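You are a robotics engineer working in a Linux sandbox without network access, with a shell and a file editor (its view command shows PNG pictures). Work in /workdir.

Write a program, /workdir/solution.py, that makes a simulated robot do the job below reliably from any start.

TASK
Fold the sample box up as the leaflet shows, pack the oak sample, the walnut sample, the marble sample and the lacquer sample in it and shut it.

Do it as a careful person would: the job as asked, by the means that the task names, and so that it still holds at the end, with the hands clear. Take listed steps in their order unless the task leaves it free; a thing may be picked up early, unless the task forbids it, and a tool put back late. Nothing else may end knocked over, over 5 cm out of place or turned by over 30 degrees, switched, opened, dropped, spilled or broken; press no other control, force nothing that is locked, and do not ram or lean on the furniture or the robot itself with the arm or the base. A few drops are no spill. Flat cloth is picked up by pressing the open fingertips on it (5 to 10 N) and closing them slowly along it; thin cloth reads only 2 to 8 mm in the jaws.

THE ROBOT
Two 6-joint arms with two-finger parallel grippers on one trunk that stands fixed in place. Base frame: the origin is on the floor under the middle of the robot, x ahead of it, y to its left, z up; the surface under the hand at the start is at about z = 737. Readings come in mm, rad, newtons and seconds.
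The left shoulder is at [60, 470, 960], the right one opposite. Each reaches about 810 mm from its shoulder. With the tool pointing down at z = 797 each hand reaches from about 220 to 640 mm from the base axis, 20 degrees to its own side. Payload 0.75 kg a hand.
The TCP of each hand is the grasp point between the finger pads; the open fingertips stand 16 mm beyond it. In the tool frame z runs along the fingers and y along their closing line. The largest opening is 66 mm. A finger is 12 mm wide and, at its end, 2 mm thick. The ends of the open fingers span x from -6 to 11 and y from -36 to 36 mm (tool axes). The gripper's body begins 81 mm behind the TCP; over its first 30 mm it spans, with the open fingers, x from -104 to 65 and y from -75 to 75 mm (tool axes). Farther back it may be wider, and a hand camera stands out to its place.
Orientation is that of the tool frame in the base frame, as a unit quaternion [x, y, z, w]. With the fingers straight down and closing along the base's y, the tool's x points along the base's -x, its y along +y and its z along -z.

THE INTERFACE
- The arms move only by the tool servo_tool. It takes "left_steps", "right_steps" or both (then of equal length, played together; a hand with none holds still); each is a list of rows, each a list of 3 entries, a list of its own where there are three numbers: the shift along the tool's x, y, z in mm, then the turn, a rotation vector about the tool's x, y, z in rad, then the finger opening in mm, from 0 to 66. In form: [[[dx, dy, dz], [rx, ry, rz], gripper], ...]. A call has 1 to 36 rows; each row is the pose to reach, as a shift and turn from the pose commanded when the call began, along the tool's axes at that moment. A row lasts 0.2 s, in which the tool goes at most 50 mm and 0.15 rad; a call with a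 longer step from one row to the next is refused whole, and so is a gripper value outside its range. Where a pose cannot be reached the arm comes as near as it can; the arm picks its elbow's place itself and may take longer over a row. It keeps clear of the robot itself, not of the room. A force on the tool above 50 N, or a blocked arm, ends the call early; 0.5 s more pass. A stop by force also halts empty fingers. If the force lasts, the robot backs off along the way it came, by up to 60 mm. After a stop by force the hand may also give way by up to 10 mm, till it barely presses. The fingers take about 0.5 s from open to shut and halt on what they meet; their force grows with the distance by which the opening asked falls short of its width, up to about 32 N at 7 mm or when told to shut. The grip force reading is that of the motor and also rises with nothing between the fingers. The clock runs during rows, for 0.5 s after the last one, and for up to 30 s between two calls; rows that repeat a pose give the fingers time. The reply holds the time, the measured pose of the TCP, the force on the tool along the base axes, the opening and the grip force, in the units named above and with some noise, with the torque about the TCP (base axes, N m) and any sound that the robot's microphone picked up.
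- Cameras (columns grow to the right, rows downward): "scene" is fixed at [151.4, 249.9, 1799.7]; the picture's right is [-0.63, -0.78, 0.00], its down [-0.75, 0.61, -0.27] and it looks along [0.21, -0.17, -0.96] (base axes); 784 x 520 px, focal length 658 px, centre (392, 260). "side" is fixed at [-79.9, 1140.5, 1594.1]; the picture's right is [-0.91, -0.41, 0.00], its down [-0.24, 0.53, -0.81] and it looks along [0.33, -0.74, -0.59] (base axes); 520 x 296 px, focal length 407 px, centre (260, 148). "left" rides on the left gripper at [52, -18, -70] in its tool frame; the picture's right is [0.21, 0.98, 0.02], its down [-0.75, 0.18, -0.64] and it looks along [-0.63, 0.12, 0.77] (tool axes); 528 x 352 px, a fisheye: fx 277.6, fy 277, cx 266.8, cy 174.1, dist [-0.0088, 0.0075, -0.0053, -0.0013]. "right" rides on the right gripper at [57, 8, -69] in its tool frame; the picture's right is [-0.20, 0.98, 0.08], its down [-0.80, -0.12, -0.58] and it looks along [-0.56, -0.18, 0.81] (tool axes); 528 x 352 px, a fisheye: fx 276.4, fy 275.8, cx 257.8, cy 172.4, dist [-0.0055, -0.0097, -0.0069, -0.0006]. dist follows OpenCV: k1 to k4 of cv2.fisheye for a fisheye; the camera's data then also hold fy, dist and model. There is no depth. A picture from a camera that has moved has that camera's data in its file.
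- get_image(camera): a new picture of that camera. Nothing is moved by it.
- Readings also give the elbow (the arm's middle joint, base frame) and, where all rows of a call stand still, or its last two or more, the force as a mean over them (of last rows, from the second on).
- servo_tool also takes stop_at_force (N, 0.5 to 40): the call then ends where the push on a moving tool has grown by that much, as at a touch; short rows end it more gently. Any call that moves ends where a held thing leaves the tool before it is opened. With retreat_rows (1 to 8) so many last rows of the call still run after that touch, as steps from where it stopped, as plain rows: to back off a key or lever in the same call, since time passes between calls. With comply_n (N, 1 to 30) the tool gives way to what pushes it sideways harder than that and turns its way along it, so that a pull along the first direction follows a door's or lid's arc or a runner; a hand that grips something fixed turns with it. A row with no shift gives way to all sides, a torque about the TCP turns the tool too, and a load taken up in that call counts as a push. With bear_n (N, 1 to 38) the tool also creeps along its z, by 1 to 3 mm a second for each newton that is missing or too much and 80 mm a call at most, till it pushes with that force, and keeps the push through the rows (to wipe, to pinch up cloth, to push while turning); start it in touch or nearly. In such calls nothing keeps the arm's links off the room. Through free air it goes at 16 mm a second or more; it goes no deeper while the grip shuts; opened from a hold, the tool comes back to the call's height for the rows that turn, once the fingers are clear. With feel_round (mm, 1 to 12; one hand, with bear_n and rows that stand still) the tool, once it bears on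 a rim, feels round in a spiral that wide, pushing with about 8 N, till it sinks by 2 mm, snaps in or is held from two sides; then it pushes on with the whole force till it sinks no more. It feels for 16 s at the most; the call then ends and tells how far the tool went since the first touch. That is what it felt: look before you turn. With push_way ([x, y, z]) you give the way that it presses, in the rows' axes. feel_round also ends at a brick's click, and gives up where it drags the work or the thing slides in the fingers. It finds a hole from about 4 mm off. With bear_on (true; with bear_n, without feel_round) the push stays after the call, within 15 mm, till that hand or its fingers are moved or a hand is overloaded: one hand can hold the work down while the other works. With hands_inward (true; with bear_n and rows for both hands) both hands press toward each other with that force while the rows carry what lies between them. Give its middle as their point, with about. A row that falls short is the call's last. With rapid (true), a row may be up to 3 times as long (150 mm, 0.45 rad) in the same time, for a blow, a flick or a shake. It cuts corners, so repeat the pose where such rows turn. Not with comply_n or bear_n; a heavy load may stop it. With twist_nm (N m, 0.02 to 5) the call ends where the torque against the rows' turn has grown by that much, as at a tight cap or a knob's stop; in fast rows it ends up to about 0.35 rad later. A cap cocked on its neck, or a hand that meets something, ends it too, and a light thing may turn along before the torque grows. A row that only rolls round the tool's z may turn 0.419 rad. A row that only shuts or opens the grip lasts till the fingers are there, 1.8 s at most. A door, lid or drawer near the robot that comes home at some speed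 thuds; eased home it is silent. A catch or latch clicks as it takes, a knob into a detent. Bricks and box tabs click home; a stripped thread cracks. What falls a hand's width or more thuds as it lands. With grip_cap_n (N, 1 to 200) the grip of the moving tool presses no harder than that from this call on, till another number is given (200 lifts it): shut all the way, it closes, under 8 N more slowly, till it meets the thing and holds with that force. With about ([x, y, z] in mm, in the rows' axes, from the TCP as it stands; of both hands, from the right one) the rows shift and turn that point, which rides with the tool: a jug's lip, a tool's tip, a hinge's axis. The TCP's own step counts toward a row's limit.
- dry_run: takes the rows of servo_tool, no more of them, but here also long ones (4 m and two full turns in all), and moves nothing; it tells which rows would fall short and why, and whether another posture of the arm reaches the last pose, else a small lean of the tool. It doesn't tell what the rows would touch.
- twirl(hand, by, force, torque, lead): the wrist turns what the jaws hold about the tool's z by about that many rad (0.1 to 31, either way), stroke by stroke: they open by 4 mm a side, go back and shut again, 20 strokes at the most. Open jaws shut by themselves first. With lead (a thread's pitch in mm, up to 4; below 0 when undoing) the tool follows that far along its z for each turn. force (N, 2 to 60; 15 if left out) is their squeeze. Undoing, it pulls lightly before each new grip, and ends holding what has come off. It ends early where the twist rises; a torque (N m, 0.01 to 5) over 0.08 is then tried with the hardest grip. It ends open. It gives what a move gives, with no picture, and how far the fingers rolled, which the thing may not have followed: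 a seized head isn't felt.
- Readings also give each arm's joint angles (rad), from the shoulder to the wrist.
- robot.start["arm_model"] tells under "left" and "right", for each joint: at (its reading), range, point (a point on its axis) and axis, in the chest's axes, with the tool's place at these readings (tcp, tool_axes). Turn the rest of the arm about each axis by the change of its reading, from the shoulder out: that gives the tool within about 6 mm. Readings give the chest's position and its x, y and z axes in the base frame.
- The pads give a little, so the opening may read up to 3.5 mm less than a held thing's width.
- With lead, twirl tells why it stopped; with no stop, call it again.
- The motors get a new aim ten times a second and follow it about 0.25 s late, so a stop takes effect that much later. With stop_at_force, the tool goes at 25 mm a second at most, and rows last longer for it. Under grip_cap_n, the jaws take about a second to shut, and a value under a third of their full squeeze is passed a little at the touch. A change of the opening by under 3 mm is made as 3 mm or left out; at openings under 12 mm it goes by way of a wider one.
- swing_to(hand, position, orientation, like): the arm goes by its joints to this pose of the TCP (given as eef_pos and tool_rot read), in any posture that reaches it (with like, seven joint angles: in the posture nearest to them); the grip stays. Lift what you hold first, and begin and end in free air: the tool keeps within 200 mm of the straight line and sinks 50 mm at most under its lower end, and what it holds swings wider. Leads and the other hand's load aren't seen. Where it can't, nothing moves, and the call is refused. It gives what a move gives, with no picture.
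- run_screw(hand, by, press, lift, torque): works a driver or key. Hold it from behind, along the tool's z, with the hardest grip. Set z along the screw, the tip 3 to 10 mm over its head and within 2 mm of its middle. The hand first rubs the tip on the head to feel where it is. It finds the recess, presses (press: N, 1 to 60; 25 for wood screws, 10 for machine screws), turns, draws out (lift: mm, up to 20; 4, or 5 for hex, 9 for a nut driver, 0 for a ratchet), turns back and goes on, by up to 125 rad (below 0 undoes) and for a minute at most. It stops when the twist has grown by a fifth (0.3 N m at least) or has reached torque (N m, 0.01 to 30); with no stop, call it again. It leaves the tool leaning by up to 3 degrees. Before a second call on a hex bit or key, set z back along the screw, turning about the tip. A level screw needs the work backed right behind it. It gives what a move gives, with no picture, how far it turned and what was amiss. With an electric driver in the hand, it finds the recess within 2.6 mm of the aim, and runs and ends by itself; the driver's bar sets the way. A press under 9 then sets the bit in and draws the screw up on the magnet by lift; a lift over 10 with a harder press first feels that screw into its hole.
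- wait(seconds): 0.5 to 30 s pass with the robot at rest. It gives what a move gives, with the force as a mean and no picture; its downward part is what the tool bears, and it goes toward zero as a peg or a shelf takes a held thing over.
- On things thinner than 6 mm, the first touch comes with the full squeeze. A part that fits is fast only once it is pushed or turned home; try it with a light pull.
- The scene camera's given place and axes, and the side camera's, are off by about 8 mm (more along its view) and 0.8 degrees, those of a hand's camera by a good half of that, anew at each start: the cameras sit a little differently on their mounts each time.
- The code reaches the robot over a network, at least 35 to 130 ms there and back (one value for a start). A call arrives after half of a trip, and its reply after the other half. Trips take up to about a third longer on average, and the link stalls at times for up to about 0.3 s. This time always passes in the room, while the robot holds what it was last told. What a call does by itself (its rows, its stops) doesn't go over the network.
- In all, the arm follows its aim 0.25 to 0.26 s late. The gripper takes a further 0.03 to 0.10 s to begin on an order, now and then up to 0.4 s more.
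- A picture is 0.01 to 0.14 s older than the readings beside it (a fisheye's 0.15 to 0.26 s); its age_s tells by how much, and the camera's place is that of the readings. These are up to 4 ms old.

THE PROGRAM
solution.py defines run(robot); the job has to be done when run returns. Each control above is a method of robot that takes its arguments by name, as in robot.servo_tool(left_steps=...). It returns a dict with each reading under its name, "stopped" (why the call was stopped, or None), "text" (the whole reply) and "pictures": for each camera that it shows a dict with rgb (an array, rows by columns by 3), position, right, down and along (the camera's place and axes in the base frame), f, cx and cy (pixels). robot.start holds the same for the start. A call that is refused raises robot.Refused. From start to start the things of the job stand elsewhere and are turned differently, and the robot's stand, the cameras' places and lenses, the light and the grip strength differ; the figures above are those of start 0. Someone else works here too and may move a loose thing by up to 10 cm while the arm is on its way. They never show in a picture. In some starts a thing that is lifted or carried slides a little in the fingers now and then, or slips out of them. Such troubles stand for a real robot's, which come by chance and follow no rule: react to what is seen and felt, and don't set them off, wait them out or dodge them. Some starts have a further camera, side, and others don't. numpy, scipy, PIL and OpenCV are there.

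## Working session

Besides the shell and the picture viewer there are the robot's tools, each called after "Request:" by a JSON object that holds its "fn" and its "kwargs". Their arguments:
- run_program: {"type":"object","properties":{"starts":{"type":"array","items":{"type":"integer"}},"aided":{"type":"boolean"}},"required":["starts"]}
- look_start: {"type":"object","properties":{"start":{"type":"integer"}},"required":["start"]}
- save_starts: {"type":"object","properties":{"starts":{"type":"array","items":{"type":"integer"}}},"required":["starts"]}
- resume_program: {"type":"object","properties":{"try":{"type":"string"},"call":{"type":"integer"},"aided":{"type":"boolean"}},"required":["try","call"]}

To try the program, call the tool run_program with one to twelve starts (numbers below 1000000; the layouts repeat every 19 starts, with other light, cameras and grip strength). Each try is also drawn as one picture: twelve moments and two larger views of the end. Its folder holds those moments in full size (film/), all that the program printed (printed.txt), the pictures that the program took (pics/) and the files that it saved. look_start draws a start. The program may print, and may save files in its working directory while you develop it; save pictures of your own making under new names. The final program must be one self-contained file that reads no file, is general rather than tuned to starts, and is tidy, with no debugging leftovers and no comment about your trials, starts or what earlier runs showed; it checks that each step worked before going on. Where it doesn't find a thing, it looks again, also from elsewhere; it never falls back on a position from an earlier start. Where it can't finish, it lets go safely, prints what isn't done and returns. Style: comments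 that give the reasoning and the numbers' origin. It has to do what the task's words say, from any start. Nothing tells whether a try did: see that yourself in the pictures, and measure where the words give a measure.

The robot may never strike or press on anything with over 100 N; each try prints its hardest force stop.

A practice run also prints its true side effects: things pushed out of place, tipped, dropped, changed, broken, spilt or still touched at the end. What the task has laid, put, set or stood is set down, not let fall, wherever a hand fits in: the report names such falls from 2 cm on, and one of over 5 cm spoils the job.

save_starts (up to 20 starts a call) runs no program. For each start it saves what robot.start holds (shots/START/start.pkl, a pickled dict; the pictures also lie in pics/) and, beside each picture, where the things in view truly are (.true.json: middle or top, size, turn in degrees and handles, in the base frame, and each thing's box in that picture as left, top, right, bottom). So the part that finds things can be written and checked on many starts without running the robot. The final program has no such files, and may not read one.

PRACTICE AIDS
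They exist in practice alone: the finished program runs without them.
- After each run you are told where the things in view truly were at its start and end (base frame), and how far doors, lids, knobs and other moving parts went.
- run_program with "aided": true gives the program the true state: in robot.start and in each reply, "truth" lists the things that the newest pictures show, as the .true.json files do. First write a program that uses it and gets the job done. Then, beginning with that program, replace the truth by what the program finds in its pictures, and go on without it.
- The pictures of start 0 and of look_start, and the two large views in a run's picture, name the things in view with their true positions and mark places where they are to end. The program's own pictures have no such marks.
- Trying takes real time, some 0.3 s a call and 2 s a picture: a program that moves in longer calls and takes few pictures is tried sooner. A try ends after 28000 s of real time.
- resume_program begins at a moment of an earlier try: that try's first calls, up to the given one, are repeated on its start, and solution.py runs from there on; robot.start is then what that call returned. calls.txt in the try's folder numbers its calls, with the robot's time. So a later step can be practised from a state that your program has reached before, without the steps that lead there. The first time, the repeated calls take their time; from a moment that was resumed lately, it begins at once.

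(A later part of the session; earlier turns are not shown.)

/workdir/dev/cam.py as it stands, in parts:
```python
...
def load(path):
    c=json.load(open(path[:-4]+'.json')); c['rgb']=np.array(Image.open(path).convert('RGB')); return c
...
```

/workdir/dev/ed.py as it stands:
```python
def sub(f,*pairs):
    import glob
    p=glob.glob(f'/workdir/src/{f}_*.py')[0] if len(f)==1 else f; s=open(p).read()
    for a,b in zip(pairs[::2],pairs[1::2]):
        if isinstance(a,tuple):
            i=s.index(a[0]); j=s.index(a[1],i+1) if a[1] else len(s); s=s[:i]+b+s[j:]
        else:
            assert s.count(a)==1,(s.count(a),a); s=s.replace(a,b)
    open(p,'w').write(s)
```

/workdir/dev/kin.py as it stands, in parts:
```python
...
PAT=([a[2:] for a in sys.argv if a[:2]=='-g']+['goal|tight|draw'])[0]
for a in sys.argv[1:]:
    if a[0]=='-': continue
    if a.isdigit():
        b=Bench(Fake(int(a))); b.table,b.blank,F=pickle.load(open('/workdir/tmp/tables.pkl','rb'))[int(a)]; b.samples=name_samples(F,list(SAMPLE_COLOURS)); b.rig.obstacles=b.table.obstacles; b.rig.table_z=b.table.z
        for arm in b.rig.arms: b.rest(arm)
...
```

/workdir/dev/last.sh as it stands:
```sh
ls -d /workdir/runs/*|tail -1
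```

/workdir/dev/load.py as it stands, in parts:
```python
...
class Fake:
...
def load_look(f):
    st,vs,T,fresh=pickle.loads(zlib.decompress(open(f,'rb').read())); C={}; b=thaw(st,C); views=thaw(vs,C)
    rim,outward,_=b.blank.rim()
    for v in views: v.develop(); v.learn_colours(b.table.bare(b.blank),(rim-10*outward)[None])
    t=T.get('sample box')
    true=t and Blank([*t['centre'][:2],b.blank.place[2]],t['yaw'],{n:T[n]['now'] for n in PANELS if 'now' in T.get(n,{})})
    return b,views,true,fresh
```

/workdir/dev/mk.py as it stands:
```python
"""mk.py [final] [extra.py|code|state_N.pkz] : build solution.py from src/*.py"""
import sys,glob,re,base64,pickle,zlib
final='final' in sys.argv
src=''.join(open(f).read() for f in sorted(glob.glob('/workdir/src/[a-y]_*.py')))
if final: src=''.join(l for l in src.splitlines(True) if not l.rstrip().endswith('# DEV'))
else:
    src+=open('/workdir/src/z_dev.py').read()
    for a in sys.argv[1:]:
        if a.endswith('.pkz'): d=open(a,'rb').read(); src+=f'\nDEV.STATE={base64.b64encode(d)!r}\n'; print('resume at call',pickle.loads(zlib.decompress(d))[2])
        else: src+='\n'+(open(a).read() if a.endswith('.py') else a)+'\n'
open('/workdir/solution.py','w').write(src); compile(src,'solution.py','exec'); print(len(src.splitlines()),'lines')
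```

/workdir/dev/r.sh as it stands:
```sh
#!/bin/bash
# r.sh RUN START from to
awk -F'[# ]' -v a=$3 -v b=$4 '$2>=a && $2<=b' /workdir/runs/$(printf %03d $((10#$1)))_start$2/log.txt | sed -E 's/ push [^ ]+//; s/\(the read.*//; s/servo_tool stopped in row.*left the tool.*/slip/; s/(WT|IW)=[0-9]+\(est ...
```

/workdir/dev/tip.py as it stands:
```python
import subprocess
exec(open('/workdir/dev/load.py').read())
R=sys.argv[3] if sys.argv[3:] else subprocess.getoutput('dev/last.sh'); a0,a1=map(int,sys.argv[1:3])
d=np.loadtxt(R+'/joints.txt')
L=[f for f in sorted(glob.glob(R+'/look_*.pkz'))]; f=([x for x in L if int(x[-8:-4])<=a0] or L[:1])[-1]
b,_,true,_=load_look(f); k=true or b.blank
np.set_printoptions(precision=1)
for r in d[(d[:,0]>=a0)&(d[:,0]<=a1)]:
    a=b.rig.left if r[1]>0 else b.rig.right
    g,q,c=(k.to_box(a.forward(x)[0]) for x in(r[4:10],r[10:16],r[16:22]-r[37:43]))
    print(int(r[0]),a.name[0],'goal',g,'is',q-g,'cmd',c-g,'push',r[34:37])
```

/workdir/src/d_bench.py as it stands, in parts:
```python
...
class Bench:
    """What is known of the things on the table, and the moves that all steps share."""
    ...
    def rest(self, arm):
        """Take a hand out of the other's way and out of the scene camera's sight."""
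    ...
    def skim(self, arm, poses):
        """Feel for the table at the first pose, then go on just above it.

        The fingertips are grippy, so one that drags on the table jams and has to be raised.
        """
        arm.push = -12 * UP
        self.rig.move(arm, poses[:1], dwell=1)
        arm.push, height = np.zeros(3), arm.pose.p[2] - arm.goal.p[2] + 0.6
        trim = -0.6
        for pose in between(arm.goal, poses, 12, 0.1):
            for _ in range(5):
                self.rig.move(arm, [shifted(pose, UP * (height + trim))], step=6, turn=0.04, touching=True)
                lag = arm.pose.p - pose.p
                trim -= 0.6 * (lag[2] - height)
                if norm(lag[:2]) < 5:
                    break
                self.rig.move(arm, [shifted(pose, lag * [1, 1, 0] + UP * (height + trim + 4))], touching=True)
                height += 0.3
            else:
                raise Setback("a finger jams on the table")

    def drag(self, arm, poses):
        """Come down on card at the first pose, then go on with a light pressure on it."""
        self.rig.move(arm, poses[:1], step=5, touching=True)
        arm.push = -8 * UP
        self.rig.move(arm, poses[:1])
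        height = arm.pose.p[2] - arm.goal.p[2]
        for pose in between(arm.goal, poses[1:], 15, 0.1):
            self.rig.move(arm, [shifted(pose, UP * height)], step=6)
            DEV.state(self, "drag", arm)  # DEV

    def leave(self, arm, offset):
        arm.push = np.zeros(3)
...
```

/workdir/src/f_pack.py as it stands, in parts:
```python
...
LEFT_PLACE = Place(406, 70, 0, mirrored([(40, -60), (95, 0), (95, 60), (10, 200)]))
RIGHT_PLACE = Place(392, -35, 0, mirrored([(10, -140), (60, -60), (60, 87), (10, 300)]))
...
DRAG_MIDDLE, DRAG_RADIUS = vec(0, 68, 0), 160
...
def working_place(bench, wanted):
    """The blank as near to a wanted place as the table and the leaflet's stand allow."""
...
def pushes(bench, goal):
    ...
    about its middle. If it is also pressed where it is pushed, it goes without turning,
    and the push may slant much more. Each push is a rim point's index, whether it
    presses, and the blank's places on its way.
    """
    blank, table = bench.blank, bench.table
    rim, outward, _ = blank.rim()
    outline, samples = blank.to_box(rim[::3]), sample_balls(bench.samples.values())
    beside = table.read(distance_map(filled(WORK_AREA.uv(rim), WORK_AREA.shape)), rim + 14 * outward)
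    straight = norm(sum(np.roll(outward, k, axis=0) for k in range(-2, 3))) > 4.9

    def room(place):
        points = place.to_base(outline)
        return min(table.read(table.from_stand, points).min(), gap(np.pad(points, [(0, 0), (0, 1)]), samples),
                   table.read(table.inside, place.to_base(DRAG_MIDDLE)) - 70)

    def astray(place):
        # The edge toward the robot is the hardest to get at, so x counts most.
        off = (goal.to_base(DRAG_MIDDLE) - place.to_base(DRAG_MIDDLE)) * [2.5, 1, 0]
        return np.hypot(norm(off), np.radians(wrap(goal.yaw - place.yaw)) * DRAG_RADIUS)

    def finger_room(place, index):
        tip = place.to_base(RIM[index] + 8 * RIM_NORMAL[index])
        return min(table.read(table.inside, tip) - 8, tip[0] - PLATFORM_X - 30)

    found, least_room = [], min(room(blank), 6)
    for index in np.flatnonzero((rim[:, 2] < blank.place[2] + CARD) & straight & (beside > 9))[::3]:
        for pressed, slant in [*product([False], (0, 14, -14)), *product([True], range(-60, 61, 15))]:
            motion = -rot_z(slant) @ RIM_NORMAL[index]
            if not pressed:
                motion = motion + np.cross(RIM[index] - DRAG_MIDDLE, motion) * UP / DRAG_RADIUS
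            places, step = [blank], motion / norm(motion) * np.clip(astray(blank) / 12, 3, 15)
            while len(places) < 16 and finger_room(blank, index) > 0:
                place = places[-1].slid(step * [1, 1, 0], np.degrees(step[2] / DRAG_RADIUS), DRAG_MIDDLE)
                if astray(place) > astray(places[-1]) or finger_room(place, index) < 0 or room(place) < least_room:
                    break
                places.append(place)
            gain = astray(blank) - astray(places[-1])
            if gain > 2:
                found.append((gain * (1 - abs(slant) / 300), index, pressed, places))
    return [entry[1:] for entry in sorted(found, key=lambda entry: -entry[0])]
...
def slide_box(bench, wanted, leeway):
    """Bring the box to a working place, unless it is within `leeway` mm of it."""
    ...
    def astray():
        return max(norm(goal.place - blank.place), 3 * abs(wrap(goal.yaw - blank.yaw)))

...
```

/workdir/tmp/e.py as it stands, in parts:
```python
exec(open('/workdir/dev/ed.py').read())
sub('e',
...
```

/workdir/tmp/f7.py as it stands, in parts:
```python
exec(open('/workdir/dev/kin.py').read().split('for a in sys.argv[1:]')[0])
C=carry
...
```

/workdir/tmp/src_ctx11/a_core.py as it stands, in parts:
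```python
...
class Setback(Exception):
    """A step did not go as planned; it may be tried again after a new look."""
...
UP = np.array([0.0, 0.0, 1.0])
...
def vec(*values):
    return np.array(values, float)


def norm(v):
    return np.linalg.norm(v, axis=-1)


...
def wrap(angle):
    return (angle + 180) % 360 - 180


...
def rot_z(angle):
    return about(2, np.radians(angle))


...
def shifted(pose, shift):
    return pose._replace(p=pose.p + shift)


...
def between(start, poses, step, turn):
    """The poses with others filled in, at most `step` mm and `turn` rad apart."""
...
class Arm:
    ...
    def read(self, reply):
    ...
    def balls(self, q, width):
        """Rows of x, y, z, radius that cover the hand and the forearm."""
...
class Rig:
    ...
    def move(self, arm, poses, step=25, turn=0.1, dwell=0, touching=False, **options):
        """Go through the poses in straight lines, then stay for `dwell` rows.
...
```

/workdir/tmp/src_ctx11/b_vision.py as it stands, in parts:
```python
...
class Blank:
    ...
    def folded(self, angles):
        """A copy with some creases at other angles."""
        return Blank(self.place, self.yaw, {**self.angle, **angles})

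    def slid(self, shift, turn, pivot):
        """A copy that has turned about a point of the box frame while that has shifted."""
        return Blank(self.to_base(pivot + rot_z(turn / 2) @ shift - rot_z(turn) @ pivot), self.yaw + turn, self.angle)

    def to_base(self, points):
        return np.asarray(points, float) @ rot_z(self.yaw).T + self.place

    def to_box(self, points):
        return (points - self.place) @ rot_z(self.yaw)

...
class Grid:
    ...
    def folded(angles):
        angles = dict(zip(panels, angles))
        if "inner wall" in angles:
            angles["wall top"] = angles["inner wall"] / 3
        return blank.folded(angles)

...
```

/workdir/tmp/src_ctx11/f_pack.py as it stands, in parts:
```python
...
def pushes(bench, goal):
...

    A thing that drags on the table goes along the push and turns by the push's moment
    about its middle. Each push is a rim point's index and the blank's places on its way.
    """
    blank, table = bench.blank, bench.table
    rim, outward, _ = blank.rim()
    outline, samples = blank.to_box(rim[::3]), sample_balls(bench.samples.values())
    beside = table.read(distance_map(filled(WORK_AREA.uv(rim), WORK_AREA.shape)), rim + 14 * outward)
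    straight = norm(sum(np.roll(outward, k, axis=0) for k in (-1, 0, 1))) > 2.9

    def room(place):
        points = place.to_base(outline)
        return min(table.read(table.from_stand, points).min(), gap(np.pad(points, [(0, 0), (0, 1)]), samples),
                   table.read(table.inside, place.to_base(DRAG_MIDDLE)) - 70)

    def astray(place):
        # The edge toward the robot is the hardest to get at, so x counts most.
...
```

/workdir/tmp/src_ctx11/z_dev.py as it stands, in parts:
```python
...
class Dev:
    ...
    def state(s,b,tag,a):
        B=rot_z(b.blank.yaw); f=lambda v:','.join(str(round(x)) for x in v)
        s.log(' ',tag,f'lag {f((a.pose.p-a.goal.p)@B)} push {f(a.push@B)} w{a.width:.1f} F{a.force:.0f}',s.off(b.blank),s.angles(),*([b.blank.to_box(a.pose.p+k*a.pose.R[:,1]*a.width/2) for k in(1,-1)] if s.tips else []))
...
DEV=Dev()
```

```bash
cd /workdir && cat > dev/slide.py <<'EOF'
"""offline slide simulation: slide.py layouts"""
exec(open('/workdir/dev/kin.py').read().split('for a in sys.argv[1:]')[0])
TT=pickle.load(open('/workdir/tmp/tables.pkl','rb'))
rng=np.random.default_rng(0)
def clear_samples(*a): pass
PB=push_blank; LL=[]
def st(s,b,tag,a):
    if tag.startswith('pushed'): LL.append(a.name[0].upper()+tag[7]+tag[tag.index('['):tag.index(']')+1].replace('.','').replace('  ',' '))
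Dev.state=st
def push_blank(b,goal,*a):
    k=b.blank; old=k.folded({}); r=PB(b,goal,*a)
    if r:
        p=vec(*map(float,LL[-1][3:-1].split()),0); d=old.to_box(k.to_base(p))-p
        if LL[-1][1]=='T':
            m=np.cross(p-DRAG_MIDDLE,d/norm(d))[2]; turn=np.degrees(m/(160**2+m*m)*norm(d))*rng.uniform(.1,.7)
        else: turn=wrap(k.yaw-old.yaw)*rng.uniform(.8,1.1)
        n=old.slid(rot_z(-turn/2)@d*rng.uniform(.85,1),turn,p); k.place,k.yaw=n.place,n.yaw
        LL[-1]+=f'>{k.place[0]:.0f},{k.place[1]:.0f},{k.yaw:.0f}'
    return r
for a in sys.argv[1:]:
    if a[0]=='-': continue
    b=Bench(Fake(int(a))); b.table,k0,F=TT[int(a)]; b.rig.obstacles=b.table.obstacles; b.rig.table_z=b.table.z; DEV.f=io.StringIO()
    out=[]
    for rep in range(3 if a in('5','10','12') else 1):
        b.blank=k0.slid(rng.normal(0,8,3)*[1,1,0]*(rep>0),rng.normal(0,3)*(rep>0),UP); t0=time.time()
        for arm in b.rig.arms: b.rest(arm)
        for P in LEFT_PLACE,RIGHT_PLACE:
            LL.clear()
            try: slide_box(b,P,25); r=''
            except Setback as e: r='FAIL '+str(e)
            g=working_place(b,P); out.append(f'{len(LL)}({sum(l[1]=="F" for l in LL)}s e{norm(g.place-b.blank.place):.0f},{wrap(g.yaw-b.blank.yaw):.0f}){r}')
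            if '-v' in sys.argv: print('   ',' '.join(LL))
    print(a,*out,f'cpu {time.time()-t0:.0f}')
EOF
cat > tmp/e1.py <<'EOF'
exec(open('/workdir/dev/ed.py').read())
sub('f', 'for k in range(-2, 3))) > 4.9','for k in (-1, 0, 1))) > 2.9','(beside > 9))[::3]','(beside > 9))[::2]')
EOF
python3 tmp/e1.py; python3 dev/mk.py; time python3 dev/slide.py -v 5 12 10
```

```text
2453 lines
    LT[131 131]>355,76,26 LT[ 56 336]>389,45,20 RT[ 44 -191]>412,77,24 LF[117 138]>412,50,13 LF[-120 170]>411,56,8
    LT[ 56 336]>411,-14,9 LF[140 34]>400,-18,8
    LT[131 131]>368,93,33 LF[ 61 336]>378,10,8 LT[-122 174]>391,39,0 LT[-122 174]>395,55,-2 RF[ 113 -144]>402,65,3
    LF[ 22 336]>395,-15,10
    LT[133 127]>334,100,23 LT[ 56 336]>376,56,15 LT[ 56 336]>396,44,12 LF[-120 170]>407,58,4
    LF[ 46 336]>399,-12,7
5 5(2s e8,-4) 2(1s e1,0) 5(2s e6,1) 1(1s e6,-2) 4(1s e4,-0) 1(1s e7,1) cpu 2
    LT[131 131]>333,120,18 LT[ 56 336]>383,75,12 LF[-140  59]>417,91,10 LF[114 280]>411,68,6 LF[-73 328]>412,68,4
    LF[-46 336]>415,21,14 LF[-133 127]>423,17,15
    LT[133 127]>356,98,17 LT[ 61 336]>395,61,12 LF[-120 170]>405,76,2
    LF[-61 336]>421,18,10 LF[ 74 323]>422,17,13
    LT[131 131]>366,99,27 LF[ 22 336]>392,15,9 RT[ 108 -144]>410,68,11 LF[-74 323]>411,67,4
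    LF[-56 336]>410,17,14 LT[-138 111]>421,18,13
12 5(3s e6,-4) 2(2s e4,1) 3(1s e6,-2) 2(2s e4,3) 4(2s e6,-4) 2(1s e4,3) cpu 3
    LT[ 56 336]>357,51,16 LT[ 56 336]>380,36,11 RF[-140  15]>404,46,12
    LF[ 96 287]>391,-35,0
    LT[118 278]>334,55,13 LT[ 61 336]>361,35,6 RT[ 44 -191]>378,53,12 RT[-140 -54]>398,65,15 LF[-100 285]>407,55,13
    LF[100 285]>378,-24,-3 LF[-131 131]>389,-33,-1
    LT[ 61 336]>363,40,16 RF[-140  -5]>404,65,20 LF[117 138]>408,47,15
    LF[109 282]>392,-34,-0
10 3(1s e8,0) 1(1s e1,-0) 5(1s e1,-1) 2(2s e4,1) 3(2s e7,-3) 1(1s e1,0) cpu 2
real	0m24.178s
user	0m24.309s
sys	0m0.060s
```

```bash
cd /workdir && cat > tmp/e1.py <<'EOF'
exec(open('/workdir/dev/ed.py').read())
sub('f','np.clip(astray(blank) / 12, 3, 15)','np.clip(astray(blank) / 9, 3, 15)','len(places) < 16','len(places) < 11')
sub('d', ('        trim = -0.6\n','    def drag(self'), '''        trim, last = -0.6, poses[0]
        for pose in between(arm.goal, poses[1:], 12, 0.1):
            for _ in range(4):
                self.rig.move(arm, [shifted(pose, UP * (height + trim))], step=6, turn=0.04, touching=True)
                lag = arm.pose.p - pose.p
                trim = np.clip(trim - 0.6 * (lag[2] - height), -4, 4)
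                if norm(lag[:2]) < 5.5:
                    break
                height += 0.3
                self.rig.move(arm, [shifted(last, UP * (height + trim + 3)), shifted(last, UP * (height + trim))],
                              touching=True)
            else:
                raise Setback("a finger jams on the table")
            last = pose

''',
'''            self.rig.move(arm, [shifted(pose, UP * height)], step=6)
            DEV.state(self, "drag", arm)  # DEV
''','''            self.rig.move(arm, [shifted(pose, UP * height)], step=6)
            if norm(arm.pose.p - arm.goal.p) > 11:
                raise Setback("the blank does not slide")
''')
EOF
python3 tmp/e1.py; python3 dev/mk.py; python3 dev/slide.py 0 1 2 3 4 5 6 7 8 9 10 11 12 13 14 15 16 17 18; dev/r.sh 102 8 195 232 | grep -v "^$" | head -40
```

```text
2456 lines
#204 look 0.99 [415. 59.] 11 err 0,3,-2,0 
#209 over lag -3,1,-1 w60.9 F18 err 0,2,-2,0 LS=136
#213 !! servo_tool left hand out of reach, approached as far as the arm can: row 12 (row 12: the arm would meet the other arm; short by 13.0 mm and 0.105 rad)
#213 SETBACK the left arm was stopped: out of reach
#222 look 0.97 [415. 59.] 10 err -1,3,-2,-1 LS=81
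#222 ===== 3 fold the right side t=463
#222 plan lift the right side left (60, 10, 1) 19 19
#226 drop -5.2 lag -1,2,-1 w66.0 F16 err -1,3,-2,-1 
#229 !! servo_tool stopped in row 5 (left hand): the force on the tool passed its limit at 50 N 
#229 SETBACK the left arm was stopped: stopped in row 5 (left hand): the force on the tool passed its limit at 50 N Traceback (most recent call last):
  File "/workdir/dev/slide.py", line 22, in <module>
    b=Bench(Fake(int(a))); b.table,k0,F=TT[int(a)]; b.rig.obstacles=b.table.obstacles; b.rig.table_z=b.table.z; DEV.f=io.StringIO()
                                        ~~^^^^^^^^
KeyError: 0
```

```bash
cd /workdir && cat src/e_fold.py | sed -n 1,290p
```

```text
# ---------------------------------------------------------------- folding

# A crease bends elastically by 14 degrees and yields beyond. Held for some seconds,
# it comes to rest at 0.6 of the farthest angle that it was bent to.
KEPT, SET_TIME = 0.6, 14
LEANS = (0, 10, -10, 20, -20, 30, -30)


def check(bench, panel, low, high):
    if not low <= bench.blank.angle[panel] <= high:
        bench.unsure[panel] = high + 25
        raise Setback(f"the {panel} stands at {bench.blank.angle[panel]:.0f} degrees")


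def overbend(bench, panel, rest):
    """How far to bend a crease for it to rest at an angle; farther if it fell short before."""
    short = rest - bench.blank.angle[panel]
    return (rest + (min(short, 8) if short < 25 else 0)) / KEPT


def pry(bench, arm, panel, length, places):
    """Raise a flat panel's edge, `length` beyond its crease, so that a finger gets under it.

    One fingertip presses on the card short of the crease and the other draws the edge
    toward it; then the hand tips over with the edge.
    """
    blank, rig = bench.blank, bench.rig
    _, outward, crease, _ = PANELS[panel]
    if blank.height(panel) > 12:
        return

    def at(z, tilt, width, along, lean, flip):
        point = level(outward) * (crease + length + spare - OPEN) + level(outward + 90) * along
        return blank.touch(point + UP * z, outward, lean, tilt, flip, width, -1)

    def make(*option):
        return [at(*pose, *option) for pose in ((18, -7, OPEN), *[(2, tilt, 54) for tilt in (2, 15, 28, 42)])]

    def tip(finger):
        return arm.pose.p + finger * way.option[2] * arm.pose.R[:, 1] * arm.width / 2

    def feel(z, tilt, finger):
        rig.move(arm, [at(z, tilt, OPEN, *way.option)], turn=0.05, dwell=1)
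        return tip(finger)[2]

    spare = 7  # between the edge and the outer fingertip
    way = bench.alone(f"lift the {panel}", rig.ways(
        arm, make, product(places, LEANS, FLIPS),
        lambda along, lean, flip: 0.05 * abs(along) + 0.6 * abs(lean), sample_balls(bench.samples.values())))
    bench.reach(way, UP * 60)
    bench.expect({panel: 25})
    for _ in range(3):  # feel for the table with the outer tip and for the card with the inner
        arm.push = -21 * UP
        drop = -feel(8, -7, 1) + feel(CARD, 1, -1)
        DEV.state(bench, f"drop {drop:.1f}", arm)  # DEV
        if drop > 0.9:
            break
        bench.leave(arm, UP * 10)  # both stood on the card
        spare += 3
        rig.move(arm, [at(18, -7, OPEN, *way.option)])

    def squeeze(tilt, turn=0.03, dwell=0, width=41):
        # The hand follows the inner tip where that has slid, or it would drag the blank.
        # The grip is light: a hard one makes the inner tip slide and the edge slip off.
        pose = at(CARD, tilt, min(arm.width, 59) - max(tilt, 0) / 14, *way.option)
        rig.move(arm, [opened(shifted(pose, (tip(-1) - inner) * [1, 1, 0]), width)],
                 turn=turn, dwell=dwell, grip_cap_n=9)
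        DEV.state(bench, f"tipped {tilt:.1f} G{arm.grip:.0f}", arm)  # DEV

    # The jaws shut with the outer tip just off the table, which may end short of it.
    # Then that tip goes right down, to have all of the edge's height to hold on to.
    tilt = -np.degrees(((drop if drop < 4.5 else CARD) - 1) / OPEN)
    rig.move(arm, [at(CARD, tilt, OPEN, *way.option)], turn=0.03)
    inner, outer, away = tip(-1), tip(1), level(outward + blank.yaw)
    squeeze(tilt, dwell=5)
    if (outer - tip(1)) @ away < 2:  # it still sticks to the table
        squeeze(tilt + 0.9, dwell=3)
    loose = arm.width - 1
    squeeze(tilt - 2, dwell=1, width=loose)
    # An arm that draws in as it tips loses 6 N of its push to the friction in its joints.
    arm.push = -(21 + 6 * ((inner - arm.shoulder) @ away > 0)) * UP - 4 * away
    squeeze(tilt - 1, dwell=1, width=loose)
    squeeze(tilt - 0.8, dwell=4)
    squeeze(18, turn=0.05)
    squeeze(38, turn=0.07)
    rig.wait(5)
    # The jaws open about the inner tip, which presses less, lest they drive it into the table.
    arm.push, held = -10 * UP, arm.pose
    rig.move(arm, [opened(shifted(held, UP + way.option[2] * held.R[:, 1] * more / 2), held.width + more)
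                   for more in (0, 0, 4, 8, 12)], dwell=1, grip_cap_n=200)
    bench.leave(arm, UP * 55 + away * 8)
    bench.look(arm, level(outward)[1] * crease)
    if blank.height(panel) <= 12:
        raise Setback(f"the {panel} did not come up")


def fold_side(bench, side):
    """Leaflet, step 2: a finger pushes a side wall up and over."""
    blank, rig, arm = bench.blank, bench.rig, bench.rig.left
    _, outward, crease, _ = PANELS[side]
    pry(bench, arm, side, 48, (0, 30, -30, 60, -60))
    start = np.clip(blank.angle[side] - 20, 7, 60)
    over = np.linspace(92, 138, 5)  # from about 130 on, its ears wedge on the flat walls

    def make(y, lean, first_tilt, flip):
        def at(angle, r, tilt, less=(0, 0)):
            out, z = r * cos_sin(angle) + CARD / 2 * cos_sin(angle - 90) + (crease, CARD / 2) - less
            return blank.touch(level(outward) * out + (0, y, z), outward, lean, tilt, flip, 60, 1)

        # Up to upright the edge rides on the pad, 11 mm above its tip; then the tip pushes.
        return [at(start, 53, first_tilt),
                *[at(max(angle, start + 10), 48, first_tilt, (4, 11)) for angle in (19, 35, 50, 65, 80)],
                *[at(angle, 37, 0) for angle in over]]

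    if not 71 < blank.angle[side] < 100:
        ways = rig.ways(arm, make, product((25, 45, 65), LEANS, (-8, 0), FLIPS),
                        lambda y, lean, tilt, flip: 0.1 * y + 0.15 * abs(lean) + tilt, sample_balls(bench.samples.values()))
        # The wall comes far over the floor, so the holding fingers stand off the middle.
        ways = [way._replace(balls=np.vstack([way.balls, blank.folded({side: 125}).balls()])) for way in ways]
        way = bench.held(f"fold the {side}", ways, on_card(-40, -60, -105, x=-14 * level(outward)[0]), [0])
        bench.reach(way, UP * 60)
        bench.expect({side: 79})
        inward = -level(outward + blank.yaw)
        arm.push = 2 * inward
        rig.move(arm, way.poses[1:7], step=5)
        arm.push = 3 * inward - 4 * UP
        rig.move(arm, way.poses[7:], step=5)
        rig.insist(arm, tipped(outward + blank.yaw, -over[-1])[:, 2])
        DEV.state(bench, "over", arm)  # DEV
        rig.wait(SET_TIME)
        arm.push = np.zeros(3)
        # On the way back the inner finger frees the wall, should its ears have wedged.
        astride = shifted(way.poses[7], -21 * inward - 9 * UP)
        rig.move(arm, way.poses[-2:6:-1] + [astride, opened(shifted(astride, -17 * inward), 36)],
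                 step=8, dwell=1, touching=True)
        bench.leave(arm, UP * 45)
        bench.look(arm, 0)
    check(bench, side, 71, 100)


def fold_ear(bench, ear):
    """Leaflet, step 3: jaws that do not quite grip turn an ear in about its crease."""
    blank, rig = bench.blank, bench.rig
    side = PANELS[ear].parent
    back = PANELS[ear].outward > 0
    # A back ear that is short of square jams the back wall; the front wall pushes its own in.
    arm, rest, least = (rig.left, 93, 87) if back else (rig.right, 86, 76)
    edge = (level(PANELS[side].outward) * 137.5 + level(PANELS[ear].outward) * 118)[:2]
    over = overbend(bench, ear, rest)

    def make(lean, flip):
        def at(angle, lead, width, side_at=blank.angle[side]):
            def pinch(angles):
                return blank.folded(angles).pinch(ear, edge, PANELS[side].outward, 0, flip, width)

            top = pinch({ear: angle, side: side_at}).p
            R = tipped(bearing(arm.shoulder - top), lean) @ pinch({ear: angle + lead, side: 90}).R
            return Pose(top + 13 * R[:, 2], R, width)

        # The side is first pulled out a little, or the ear would catch on the flat wall's edge.
        # Last it is drawn upright, as friction then keeps it 5 degrees steeper.
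        start = blank.angle[ear]
        first = [at(angle, lead, 9, 73) for angle, lead in ((-3, 0), (0, 18), (25, 18)) if start < 20]
        return [at(start, 0, 36), at(start, 0, 9), *first,
                *[at(angle, 18, 9) for angle in np.linspace(max(start, 40), over, 7)],
                at(135, 18, 9, 90), at(115, 12, 9, 90), at(108, 5, 16, 88), at(100, 0, 28, 85)]

    if blank.angle[ear] < least:
        ways = rig.ways(arm, make, product((0, 8, 15, 22, 30), FLIPS), lambda lean, flip: 0.7 * lean)
        spots = on_card(-40, -60, -105) if back else on_card(40, 65, 110, 150)
        way = bench.held(f"fold the {ear}", ways, spots, [edge[1]])
        bench.reach(way, UP * 40)
        bench.expect({ear: rest})
        rig.move(arm, way.poses[1:2], dwell=3, grip_cap_n=200)
        rig.move(arm, way.poses[2:-4], step=6, touching=True)
        rig.insist(arm)
        DEV.state(bench, "over", arm)  # DEV
        rig.wait(SET_TIME)
        rig.move(arm, way.poses[-4:], step=8, dwell=2, touching=True)
        bench.leave(arm, UP * 40)
        bench.look(arm, edge[1] * 0.7)
    check(bench, ear, least, 110)


def front_strip(wall, curl, along, off):
    """Point in the box frame, `along` the inner wall and `off` its outer face.

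    `wall` is the front wall's angle and `curl` the sum of the two creases at its top,
    of which the outer one takes about a third.
    """
    top = curl / 3
    out, z = (48.1 * cos_sin(wall) + 6.9 * cos_sin(wall + top) + along * cos_sin(wall + curl)
              + off * cos_sin(wall + curl - 90))
    return vec(0, -86.5 - out, CARD / 2 + z)


def straddle(blank, rear, front, lean, flip):
    """The pose with one fingertip on each of two points in the box's middle plane."""
    tilt = bearing((front - rear)[1:] * [-1, 1])
    return blank.touch(rear, -90, lean, tilt, flip, norm(front - rear), -1)


def fold_front(bench):
    """Leaflet, steps 4 and 5: raise the front wall, roll it over the ears and lock it.

    The back of one finger pushes the strip up and over. Then the other finger backs
    the wall, and the jaws close the inner wall on it.
    """
    blank, rig, arm = bench.blank, bench.rig, bench.rig.right
    creases = ("front wall", "wall top", "inner wall")
    if blank.angle["wall top"] > 70:  # it has clicked home already
        return
    pry(bench, arm, "inner wall", 46.5, (0,))

    def make(x, lean, flip):
        # The strip may start half folded. The fingertip leads it once it slopes by less than
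        # 36 degrees, and keeps the wall short of upright, or that would wedge between the sides.
        wall_now, curl_now = blank.angle["front wall"], max(sum(map(blank.angle.get, creases[1:])), 25)
        path = [(0, curl_now - 18, 54, -40, 0), (0, curl_now - 10, 37, -40, 0)] + [
            (wall, max(curl, curl_now), along, tilt, width) for wall, curl, along, tilt, width in (
                (10, 32, 33, -40, 20), (25, 38, 32, -38, 50), (40, 44, 32, -36, 62), (57, 48, 32, -36, 62),
                (72, 52, 33, -36, 62), (84, 55, 35, -36, 62), (86, 72, 37, -36, 62), (84, 95, 37, -36, 62))]
        rising = [blank.touch(front_strip(max(wall, wall_now), curl, along, 3), -90, lean, tilt, flip, width, -1)
                  for wall, curl, along, tilt, width in path]
        if curl_now > 95:  # a push on the inner wall would only curl it more: push the wall itself
            rising = [blank.touch(front_strip(wall, 0, -27, 1.5), -90, lean, -40, flip, OPEN, 1)
                      for wall in np.linspace(wall_now - 10, 80, len(path))]
        closing = [straddle(blank, front_strip(89 - short, max(curl, curl_now), 37, 1.5) + (0, -1, 3),
                            vec(0, -88 - short, 19.5), lean, flip)
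                   for curl, short in ((105, 7), (120, 7), (135, 7), (150, 6), (165, 4), (180, 2))]
        # It works off the middle, to leave room for the other hand on the wall.
        return [shifted(pose, level(blank.yaw) * x) for pose in (*rising, *closing, rocked(blank, closing[-1], 18))]

    def press(lean, tilt, flip):
        return [Pose(blank.to_base((-60, -82.5, z)), rot_z(blank.yaw) @ hand_axes(0, lean, tilt, flip), 0)
                for z in (62, 53, 25)]  # the last is where the soft arm is commanded to

    bench.rest(arm)
    presses = rig.ways(rig.left, press, product((12, 20, 28), (20, 26, 34, 42), FLIPS),
                       lambda lean, tilt, flip: 0.5 * abs(lean - 18) + 0.5 * abs(tilt - 26))
    ways, thumbs = [], {}
    for way in rig.ways(arm, make, product((35, 48, 60), LEANS, FLIPS), lambda x, lean, flip: 0.4 * x + 0.6 * abs(lean),
                        sample_balls(bench.samples.values())):
        # The other hand holds the floor down for the first 13 poses and is on the wall at the last.
        balls = np.split(way.balls, len(way.poses))
        beside = [thumb for thumb in presses if gap(balls[-1], thumb.balls) > -2]
        if beside:
            thumbs[way.option] = rig.best(beside, "press on the front wall")
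            ways.append(way._replace(balls=np.vstack(balls[:13]), cost=way.cost + thumbs[way.option].cost))
    way = bench.held("fold the front wall", ways, on_card(40, 65, 110), [-110])
    DEV.mark(bench, 9, "front")  # DEV
    bench.reach(way, -55 * way.poses[0].R[:, 2])
    bench.expect(dict(zip(creases, (65, 25, 80))))
    rig.clicks = 0
    rig.move(arm, way.poses[1:8], step=6, touching=True, grip_cap_n=200)
    DEV.state(bench, "up", arm)  # DEV
    # The ears are in the way till they have been pressed down. The jaws must wait for that,
    # or the fingertip would slide up to the crease, where it has no leverage.
    arm.push = -6 * UP
    for pose in way.poses[8:-1]:
        if pose is way.poses[-5]:
            bench.rest(bench.holder)
        for part in between(arm.goal, [pose], 6, 0.1):
            rig.move(arm, [part])
            arm.push = -UP * np.interp(arm.pose.p[2] - part.p[2], [0, 6, 14], [3, 7, 22])
        DEV.state(bench, "curl", arm)  # DEV
    rig.move(arm, [opened(arm.goal, 0)], dwell=3)
    DEV.state(bench, "pinch", arm)  # DEV
    pinched = arm.pose
    if 5 < pinched.width < 21:
        lock_front(bench, thumbs[way.option])
    arm.push = np.zeros(3)
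    if rig.clicks:
        blank.angle.update({panel: 89.5 for panel in PANELS if "side" in panel or "front" in panel or panel in creases})
        bench.unsure = {}
        rig.move(arm, [opened(arm.goal, 30), opened(pinched, 30)], dwell=2, touching=True)
    else:
        rig.move(arm, way.poses[-2:8:-1], step=6, touching=True)
    bench.leave(arm, UP * 65)
    bench.look(arm, -60)
    if not rig.clicks:
        raise Setback("the front wall's tabs did not click home")
    check(bench, "front wall", 80, 100)


def rocked(blank, pose, angle):
    """Shut jaws on the front wall, tipped inward about its top."""
    return swung(opened(pose, 0), blank.to_base((0, -88, 49)), tipped(blank.yaw + 90, angle))
```

```bash
cd /workdir && grep -E "held|out of reach|SETBACK|plan lift|drop" runs/102_start8/log.txt | cut -c1-220; dev/r.sh 102 8 492 512 | head -30; python3 dev/slide.py $(python3 -c "
exec(open('/workdir/dev/load.py').read())
print(*pickle.load(open('/workdir/tmp/tables.pkl','rb')))")
```

```text
#174 plan lift the left side left (-30, 0, -1) 19 19
#180   drop 2.7 lag 0,1,0 push 0,0,-21 w65.5 F27 err -2,1,-2,0 
#194 held fold the left side (25, -10, -8, -1) 19 ((np.float64(14.0), -40, 2), 0, 28, 1, 66.0) 21 19 False
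#213 !! servo_tool left hand out of reach, approached as far as the arm can: row 12 (row 12: the arm would meet the other arm; short by 13.0 mm and 0.105 rad)
#213 SETBACK the left arm was stopped: out of reach
#222 plan lift the right side left (60, 10, 1) 19 19
#226   drop -5.2 lag -1,2,-1 push 0,0,-21 w66.0 F16 err -1,3,-2,-1 
#229 SETBACK the left arm was stopped: stopped in row 5 (left hand): the force on the tool passed its limit at 50 N (the readings are from after the stop); the commanded pose is now the measured one
#237 plan lift the right side left (60, 10, 1) 19 19
#243   drop -3.5 lag -1,2,-1 push 0,0,-21 w66.0 F16 err -2,2,-2,-1 
#247   drop -7.7 lag -2,2,-1 push 0,0,-21 w66.0 F17 err -2,2,-2,-1 
#251   drop -9.0 lag -2,1,-1 push 0,0,-21 w66.0 F17 err -2,2,-2,-1 
#267 SETBACK the right side did not come up
#272 plan lift the right side left (60, 0, 1) 16 16
#276   drop 3.1 lag -2,3,-1 push 0,0,-21 w66.0 F18 err -2,3,-2,0 
#290 held fold the right side (25, 20, -8, 1) 30 ((np.float64(-14.0), -40, 2), 0, 28, 1, 66.0) 20 25 False
#311 held fold the right back ear (0, 1) 48 ((0, -40, 2), 0, 40, 1, 66.0) 30 32 False
#335 held fold the left back ear (8, 1) 27 ((0, -40, 2), 0, 40, 1, 66.0) 30 27 True
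#414 held fold the right front ear (0, -1) 44 ((0, 110, 2), 0, 15, 1, 66.0) 16 26 False
#435 held fold the left front ear (8, -1) 25 ((0, 110, 2), 0, 15, 1, 66.0) 16 21 True
#450 plan lift the inner wall right (0, 0, -1) 28 28
#457   drop 2.5 lag -3,-1,0 push 0,0,-21 w65.1 F30 err -2,1,-2,0 
#472 held fold the front wall (35, -10, -1) 26 ((0, 40, 2), 0, 0, -1, 66.0) 21 26 False
#503 !! servo_tool left hand out of reach, approached as far as the arm can: row 21 (row 21: the arm would meet the other arm; short by 15.0 mm and 0.035 rad)
#503 SETBACK the left arm was stopped: out of reach
#514 held fold the front wall (48, 0, -1) 37 ((0, 40, 2), 0, 0, -1, 66.0) 17 27 False
#531 !! servo_tool stopped in row 3 (right hand): the held thing left the tool; the commanded pose is now the measured one
#538 !! servo_tool stopped in row 2 (right hand): the held thing left the tool; the commanded pose is now the measured one
#560 !! servo_tool left hand out of reach, approached as far as the arm can: row 10 (row 10: the arm would meet the other arm; short by 7.0 mm and 0.017 rad)
#560 SETBACK the left arm was stopped: out of reach
#561 !! servo_tool left hand out of reach, approached as far as the arm can: row 1 (row 1: the arm would meet the other arm; short by 8.0 mm and 0.017 rad)
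#495 curl lag 0,4,8 w40.5 F24 err -2,0,-2,-1 IW=96
#497 curl lag 0,7,10 w30.9 F23 err -2,0,-2,-1 WT=21 IW=106 RS=83 LS=83
#499 curl lag 0,7,10 w22.8 F24 err -2,0,-2,-1 WT=29 IW=114 RFE=90 LFE=90
#501 curl lag -1,5,7 w11.2 F21 err -2,0,-2,-1 WT=49 IW=123 RS=87 LS=87
#502 pinch lag -1,4,6 w7.8 F18 err -2,0,-2,-1 WT=57
#502 tight travel left [0, -1, -3, -1, -3]
#503 !! servo_tool left hand out of reach, approached as far as the arm can: row 21 (row 21: the arm would meet the other arm; short by 15.0 mm and 0.035 rad)
#503 SETBACK the left arm was stopped: out of reach

1 2(2s e1,0) 3(2s e4,-1) cpu 3
10 4(2s e4,-2) 1(1s e7,1) 3(2s e3,-2) 2(2s e5,0) 3(1s e4,-3) 2(1s e7,2) cpu 2
12 5(4s e10,-3) 1(1s e4,1) 7(5s e7,-2) 3(2s e9,3) 4(2s e4,-2) 2(2s e3,-0) cpu 2
16 2(2s e7,-1) 3(2s e7,1) cpu 3
14 2(2s e0,-1) 3(2s e0,0) cpu 3
5 5(2s e8,-4) 2(1s e4,1) 4(3s e4,-0) 1(1s e5,-2) 3(2s e1,0) 1(1s e4,1) cpu 2
```

```bash
cd /workdir && python3 dev/tip.py 223 229 runs/102_start8 | cut -c1-110; python3 dev/tip.py 240 252 runs/102_start8 | cut -c1-110;  python3 dev/tip.py 273 277 runs/102_start8 | cut -c1-110; grep -l "meet the other" runs/*/log.txt | tr '\n' ' '; ls runs/102_start8/pics | sed -n 1,200p | tr '\n' ' ' | cut -c1-1500
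```

```text
223 l goal [113.3  55.7  75.3] is [-0.8  0.6 -0.9] cmd [ -3.3   4.3 -15.3] push [0. 0. 0.]
224 l goal [113.3  55.7  15.2] is [-0.3  0.9 -0.1] cmd [ -3.9   5.1 -14.6] push [0. 0. 0.]
225 l goal [113.3  55.7   5.3] is [ 1.7 -0.5  7.7] cmd [-10.   13.4 -37.2] push [ -0.  -0. -21.]
226 l goal [113.4  55.7   4.9] is [-1.1  2.3 -0.5] cmd [ -8.9   8.1 -16.3] push [ -0.  -0. -21.]
227 l goal [113.4  55.7  14.9] is [-2.   1.9 -2.9] cmd [ 0.4 -2.8 10.6] push [0. 0. 0.]
228 l goal [116.3  55.6  15.3] is [-0.3 -0.8  2.6] cmd [ -1.4   2.2 -10.7] push [0. 0. 0.]
240 l goal [112.4  55.2  15.2] is [ 0.  -0.  -1.7] cmd [ -5.5   3.2 -14.9] push [0. 0. 0.]
241 l goal [112.4  55.2  15.2] is [-0.1  0.3 -0.2] cmd [-1.3  2.3 -9.8] push [0. 0. 0.]
242 l goal [112.4  55.2   5.2] is [ 1.5 -0.4  5.9] cmd [-10.1  13.6 -36.9] push [ -0.  -0. -21.]
243 l goal [112.5  55.2   4.8] is [-0.6  1.6 -0.7] cmd [ -9.    8.2 -16.1] push [ -0.  -0. -21.]
244 l goal [112.5  55.2  14.8] is [-0.2 -0.  -0.3] cmd [ 0.3 -2.7 10.8] push [0. 0. 0.]
245 l goal [115.4  55.2  15.2] is [-0.2 -0.6  0.8] cmd [ -1.5   2.3 -10.4] push [0. 0. 0.]
246 l goal [115.4  55.2   5.2] is [ 1.3 -2.7 10.2] cmd [-10.1  14.  -37.7] push [ -0.  -0. -21.]
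247 l goal [115.5  55.2   4.8] is [-2.2  1.7 -0.7] cmd [ -8.9   8.7 -16.7] push [ -0.  -0. -21.]
248 l goal [115.5  55.2  14.8] is [-1.3  0.6 -2.3] cmd [ 0.4 -2.2 10.4] push [0. 0. 0.]
249 l goal [118.4  55.2  15.2] is [-0.  -2.   3.4] cmd [ -1.4   2.7 -11. ] push [0. 0. 0.]
250 l goal [118.4  55.2   5.2] is [ 3.1 -4.9 11.1] cmd [-10.4  15.3 -39.9] push [ -0.  -0. -21.]
251 l goal [118.5  55.2   4.8] is [-1.8  1.5 -0.7] cmd [ -9.1  10.  -18.7] push [ -0.  -0. -21.]
252 l goal [118.5  55.2  14.8] is [-2.   3.6 -4.7] cmd [ 0.4 -1.   8.5] push [0. 0. 0.]
273 l goal [112.2  61.9  74. ] is [ 0.4 -0.8  0.4] cmd [ -0.1   1.9 -10.7] push [0. 0. 0.]
274 l goal [112.2  61.9  14. ] is [-0.2  0.4  0.4] cmd [ -4.2   6.3 -14.8] push [0. 0. 0.]
275 l goal [112.2  61.9   4. ] is [-1.1  2.5 -0.6] cmd [-13.1  16.8 -40.3] push [ -0.  -0. -21.]
276 l goal [112.5  61.9   3.6] is [-2.1  2.6 -0.8] cmd [ -8.5   7.8 -15.5] push [ -0.  -0. -21.]
277 l goal [112.4  61.9   2. ] is [-2.   2.8 -1. ] cmd [-11.8  14.9 -36.5] push [ -0.  -0. -21.]
runs/006_start2/log.txt runs/038_start4/log.txt runs/102_start8/log.txt 000_left.json 000_left.png 000_right.json 000_right.png 000_scene.json 000_scene.png 000_side.json 000_side.png 006_scene.json 006_scene.png 008_left.json 008_left.png 011_right.json 011_right.png 015_left.json 015_left.png 018_left.json 018_left.png 020_left.json 020_left.png 023_left.json 023_left.png 026_left.json 026_left.png 028_left.json 028_left.png 032_right.json 032_right.png 035_right.json 035_right.png 037_right.json 037_right.png 039_right.json 039_right.png 042_right.json 042_right.png 044_right.json 044_right.png 060_scene.json 060_scene.png 062_right.json 062_right.png 066_right.json 066_right.png 080_right.json 080_right.png 085_right.json 085_right.png 098_right.json 098_right.png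 101_right.json 101_right.png 117_right.json 117_right.png 121_right.json 121_right.png 157_left.json 157_left.png 159_left.json 159_left.png 173_right.json 173_right.png 176_right.json 176_right.png 179_left.json 179_left.png 181_left.json 181_left.png 184_left.json 184_left.png 187_right.json 187_right.png 191_right.json 191_right.png 194_right.json 194_right.png 227_left.json 227_left.png 229_left.json 229_left.png 238_left.json 238_left.png 240_left.json 240_left.png 258_left.json 258_left.png 260_left.json 260_left.png 274_left.json 274_left.png 276_left.json 276_left.png 306_left.json 306_left.png 308_left.json 308_left.png 312_left.json 312_left.png 314_left.json 314_left.png 331_left.json 331_left.png 333_left.json 333_left.png 341_left.json 341_left.png 343_left.json 343_lef
```

```bash
cd /workdir && cat > tmp/a.py <<'EOF'
exec(open('/workdir/dev/load.py').read())
R='runs/102_start8'; d=np.loadtxt(R+'/joints.txt')
b,views,true,T=load_look(R+'/look_0222.pkz')
a=b.rig.left; r=d[d[:,0]==225][0]; B=a.balls(r[10:16],66); O=b.rig.obstacles
D=cdist(B[:,:3],O[:,:3])-B[:,3:]-O[:,3]; i,j=np.unravel_index(D.argmin(),D.shape); print('stand gap',D.min(),i,B[i],O[j], 'q',r[10:16])
print({n:b.blank.to_box(s.p).round() for n,s in b.samples.items()})
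ims=[cv2.imread(R+'/pics/'+n) for n in ('258_left.png','260_left.png')]+[cv2.resize(cv2.imread(R+'/pics/006_scene.png'),(528,352))]
cv2.imwrite('tmp/s.png',np.hstack(ims)[::1,::1])
EOF
python3 tmp/a.py
```

```text
stand gap 10.905795139168617 6 [567.6  155.3  809.03  26.  ] [600.   180.   781.97  12.  ] q [ 0.56  1.    0.97  0.22  1.14 -0.89]
{'oak': array([  32., -341.,    1.]), 'walnut': array([ -12., -414.,    1.]), 'marble': array([ 102., -404.,    1.]), 'lacquer': array([-213., -294.,    1.])}
```

View /workdir/tmp/s.png

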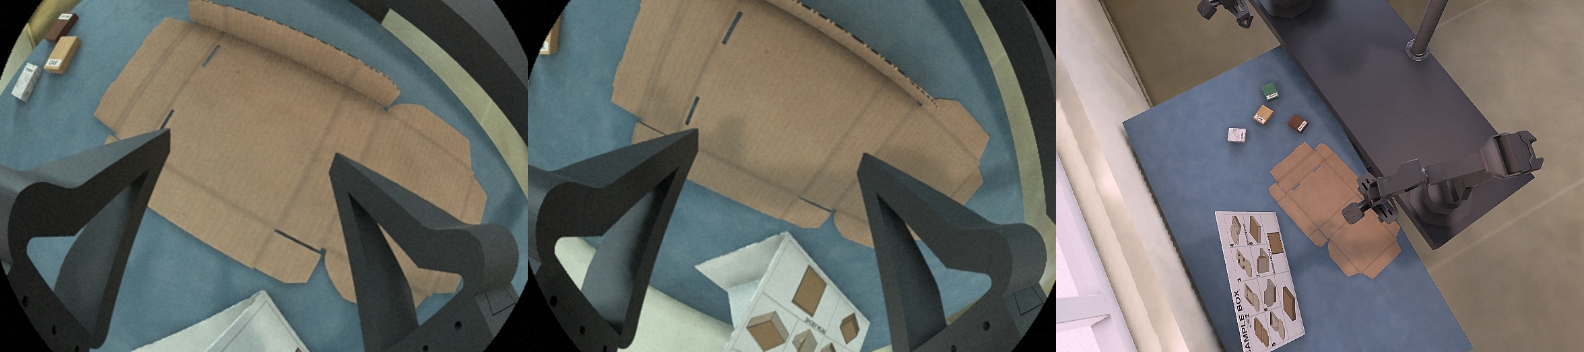

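```bash
cd /workdir && sed -n 1,95p src/c_table.py; python3 - <<'EOF'
import json,glob
for L in (8,7,10,0,5):
    for f in glob.glob(f'/workdir/shots/{L}/pics/*scene.true.json')+glob.glob(f'/workdir/shots/{L}/*scene.true.json'):
        d=json.load(open(f)); d=d if isinstance(d,list) else d.get('things',d)
        for t in d:
            if 'leaflet' in t['name']: print(L,t)
EOF
```

```text
# ---------------------------------------------------------------- table and samples

def merged(views, grid, heights):
    """Map of 1 where things lie at all of the heights, -1 for bare table, 0 for unseen."""
    total = weights = 1e-9
    for view in views:
        places = [view.project(grid.at_height(z)) for z in heights]
        seen = np.all([sample_at(view.hidden, uv, 1) == 0 for uv in places], axis=0)
        # A near camera shows more detail.
        weight = seen * (view.focal[0] / norm(grid.at_height(heights[0]) - view.p)) ** 4
        total = total + weight * np.min([sample_at(view.thing, uv) for uv in places], axis=0)
        weights = weights + weight
    return np.float32(total / weights * (weights > 1e-6))


def largest_part(mask):
    labels, count = ndimage.label(mask)
    return labels == 1 + np.argmax(np.bincount(labels.ravel(), minlength=2)[1:]) if count else mask


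class Table:
    """Where the table's top is, and what stands on it besides the blank and the samples."""

    def __init__(self, views, blank):
        grid = WORK_AREA
        self.z = blank.place[2]
        things = merged(views, grid, [self.z])
        covered = ndimage.binary_dilation(filled(grid.uv(blank.rim()[0]), grid.shape))
        bare = ndimage.binary_opening(things < -0.3, iterations=2)
        bare &= largest_part(bare | ndimage.binary_dilation(covered, iterations=2))
        top = np.zeros(grid.shape, np.uint8)
        cv2.fillConvexPoly(top, cv2.convexHull(np.argwhere(bare | covered)[:, ::-1].astype(np.int32)), 1)
        # Distance from the table's edge, negative beyond it.
        self.inside = grid.cell * (ndimage.distance_transform_edt(top)
                                   - ndimage.distance_transform_edt(1 - top))
        # Whatever is wider than two samples is the leaflet's stand.
        stand = ndimage.binary_closing(things > 0.3, iterations=1) & (top > 0) & ~covered
        stand &= ndimage.binary_dilation(ndimage.binary_erosion(stand, iterations=10),
                                         np.ones((3, 3)), iterations=14)
        stand = ndimage.binary_fill_holes(stand)
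        stand[-1, -1] = True  # so that distances exist even without a stand
        self.from_stand = grid.cell * ndimage.distance_transform_edt(~stand)
        # It rises by 265 mm over 193 mm, away from the blank.
        back = grid.cell * ndimage.distance_transform_edt(~covered)
        heights = np.minimum(1.4 * (back - back[stand].min()), 265)
        self.obstacles = vec(*[(*grid.xy[i, j], self.z + z, 12)
                               for i, j in np.argwhere(stand) if i % 4 == j % 4 == 0 and back[i, j] < 300
                               for z in np.arange(heights[i, j] - 12, -13, -60)]).reshape(-1, 4)

    def bare(self, blank):
        """Points of the top that neither the blank nor the stand cover."""
        covered = filled(WORK_AREA.uv(blank.rim()[0]), WORK_AREA.shape)
        return WORK_AREA.at_height(self.z)[(self.inside > 5) & (self.from_stand > 10) & (covered == 0)][None]

    @staticmethod
    def read(distances, points):
        cells = np.round(WORK_AREA.uv(points)[..., ::-1]).astype(int)
        cells = np.clip(cells, 0, np.subtract(WORK_AREA.shape, 1))
        return distances[cells[..., 0], cells[..., 1]]


# `yaw` is the bearing of a sample's short sides, along which the jaws close on it.
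Sample = namedtuple("Sample", "p yaw size colour score")
SAMPLE_SIZE = vec(47, 60, 18)
SAMPLE_AREA = Grid((150, -540), (780, 700), 3)
# Red and blue against green, and lightness against the table, as logarithms; these
# are means over pictures in various light. The order is the one of the task.
SAMPLE_COLOURS = {"oak": vec(0.13, -0.32, 0.3), "walnut": vec(0.25, -0.26, -0.3),
                  "marble": vec(0, -0.03, 0.52), "lacquer": vec(-0.27, -0.16, 0.03)}


def sample_points(sample, offsets):
    """Points given along a sample's short side, its long side and up from its foot."""
    return sample.p + np.asarray(offsets, float) @ rot_z(sample.yaw).T


def sample_balls(samples):
    middles = [sample_points(sample, list(product((-13, 13), (-20, 0, 20), [5]))) for sample in samples]
    return np.vstack([NO_BALLS] + [np.column_stack([points, np.full(6, 16)]) for points in middles])


def spot_blocks(views, things, grid, z):
    """Blocks of a sample's size in a map of things, the best matches first."""
    offsets = Grid((-48, -48), (49, 49), grid.cell).xy
    shapes, scores = list(product((0.94, 1, 1.06, 1.12), range(0, 180, 4))), []
    for scale, yaw in shapes:
        outside = (abs(offsets @ rot_z(yaw)[:2, :2]) - SAMPLE_SIZE[:2] * scale / 2).max(axis=2)
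        block, ring = np.interp(outside, [-2, 1], [1, 0]), np.interp(outside, [0, 2, 6, 8], [0, 1, 1, 0])
        scores.append(cv2.filter2D(things, -1, 0.65 * block / block.sum() - 0.35 * ring / ring.sum()))
    score, shape, found = np.max(scores, axis=0), np.argmax(scores, axis=0), []
    while score.max() > 0.55:
        cell = np.unravel_index(score.argmax(), score.shape)
        scale, yaw = shapes[shape[cell]]
```

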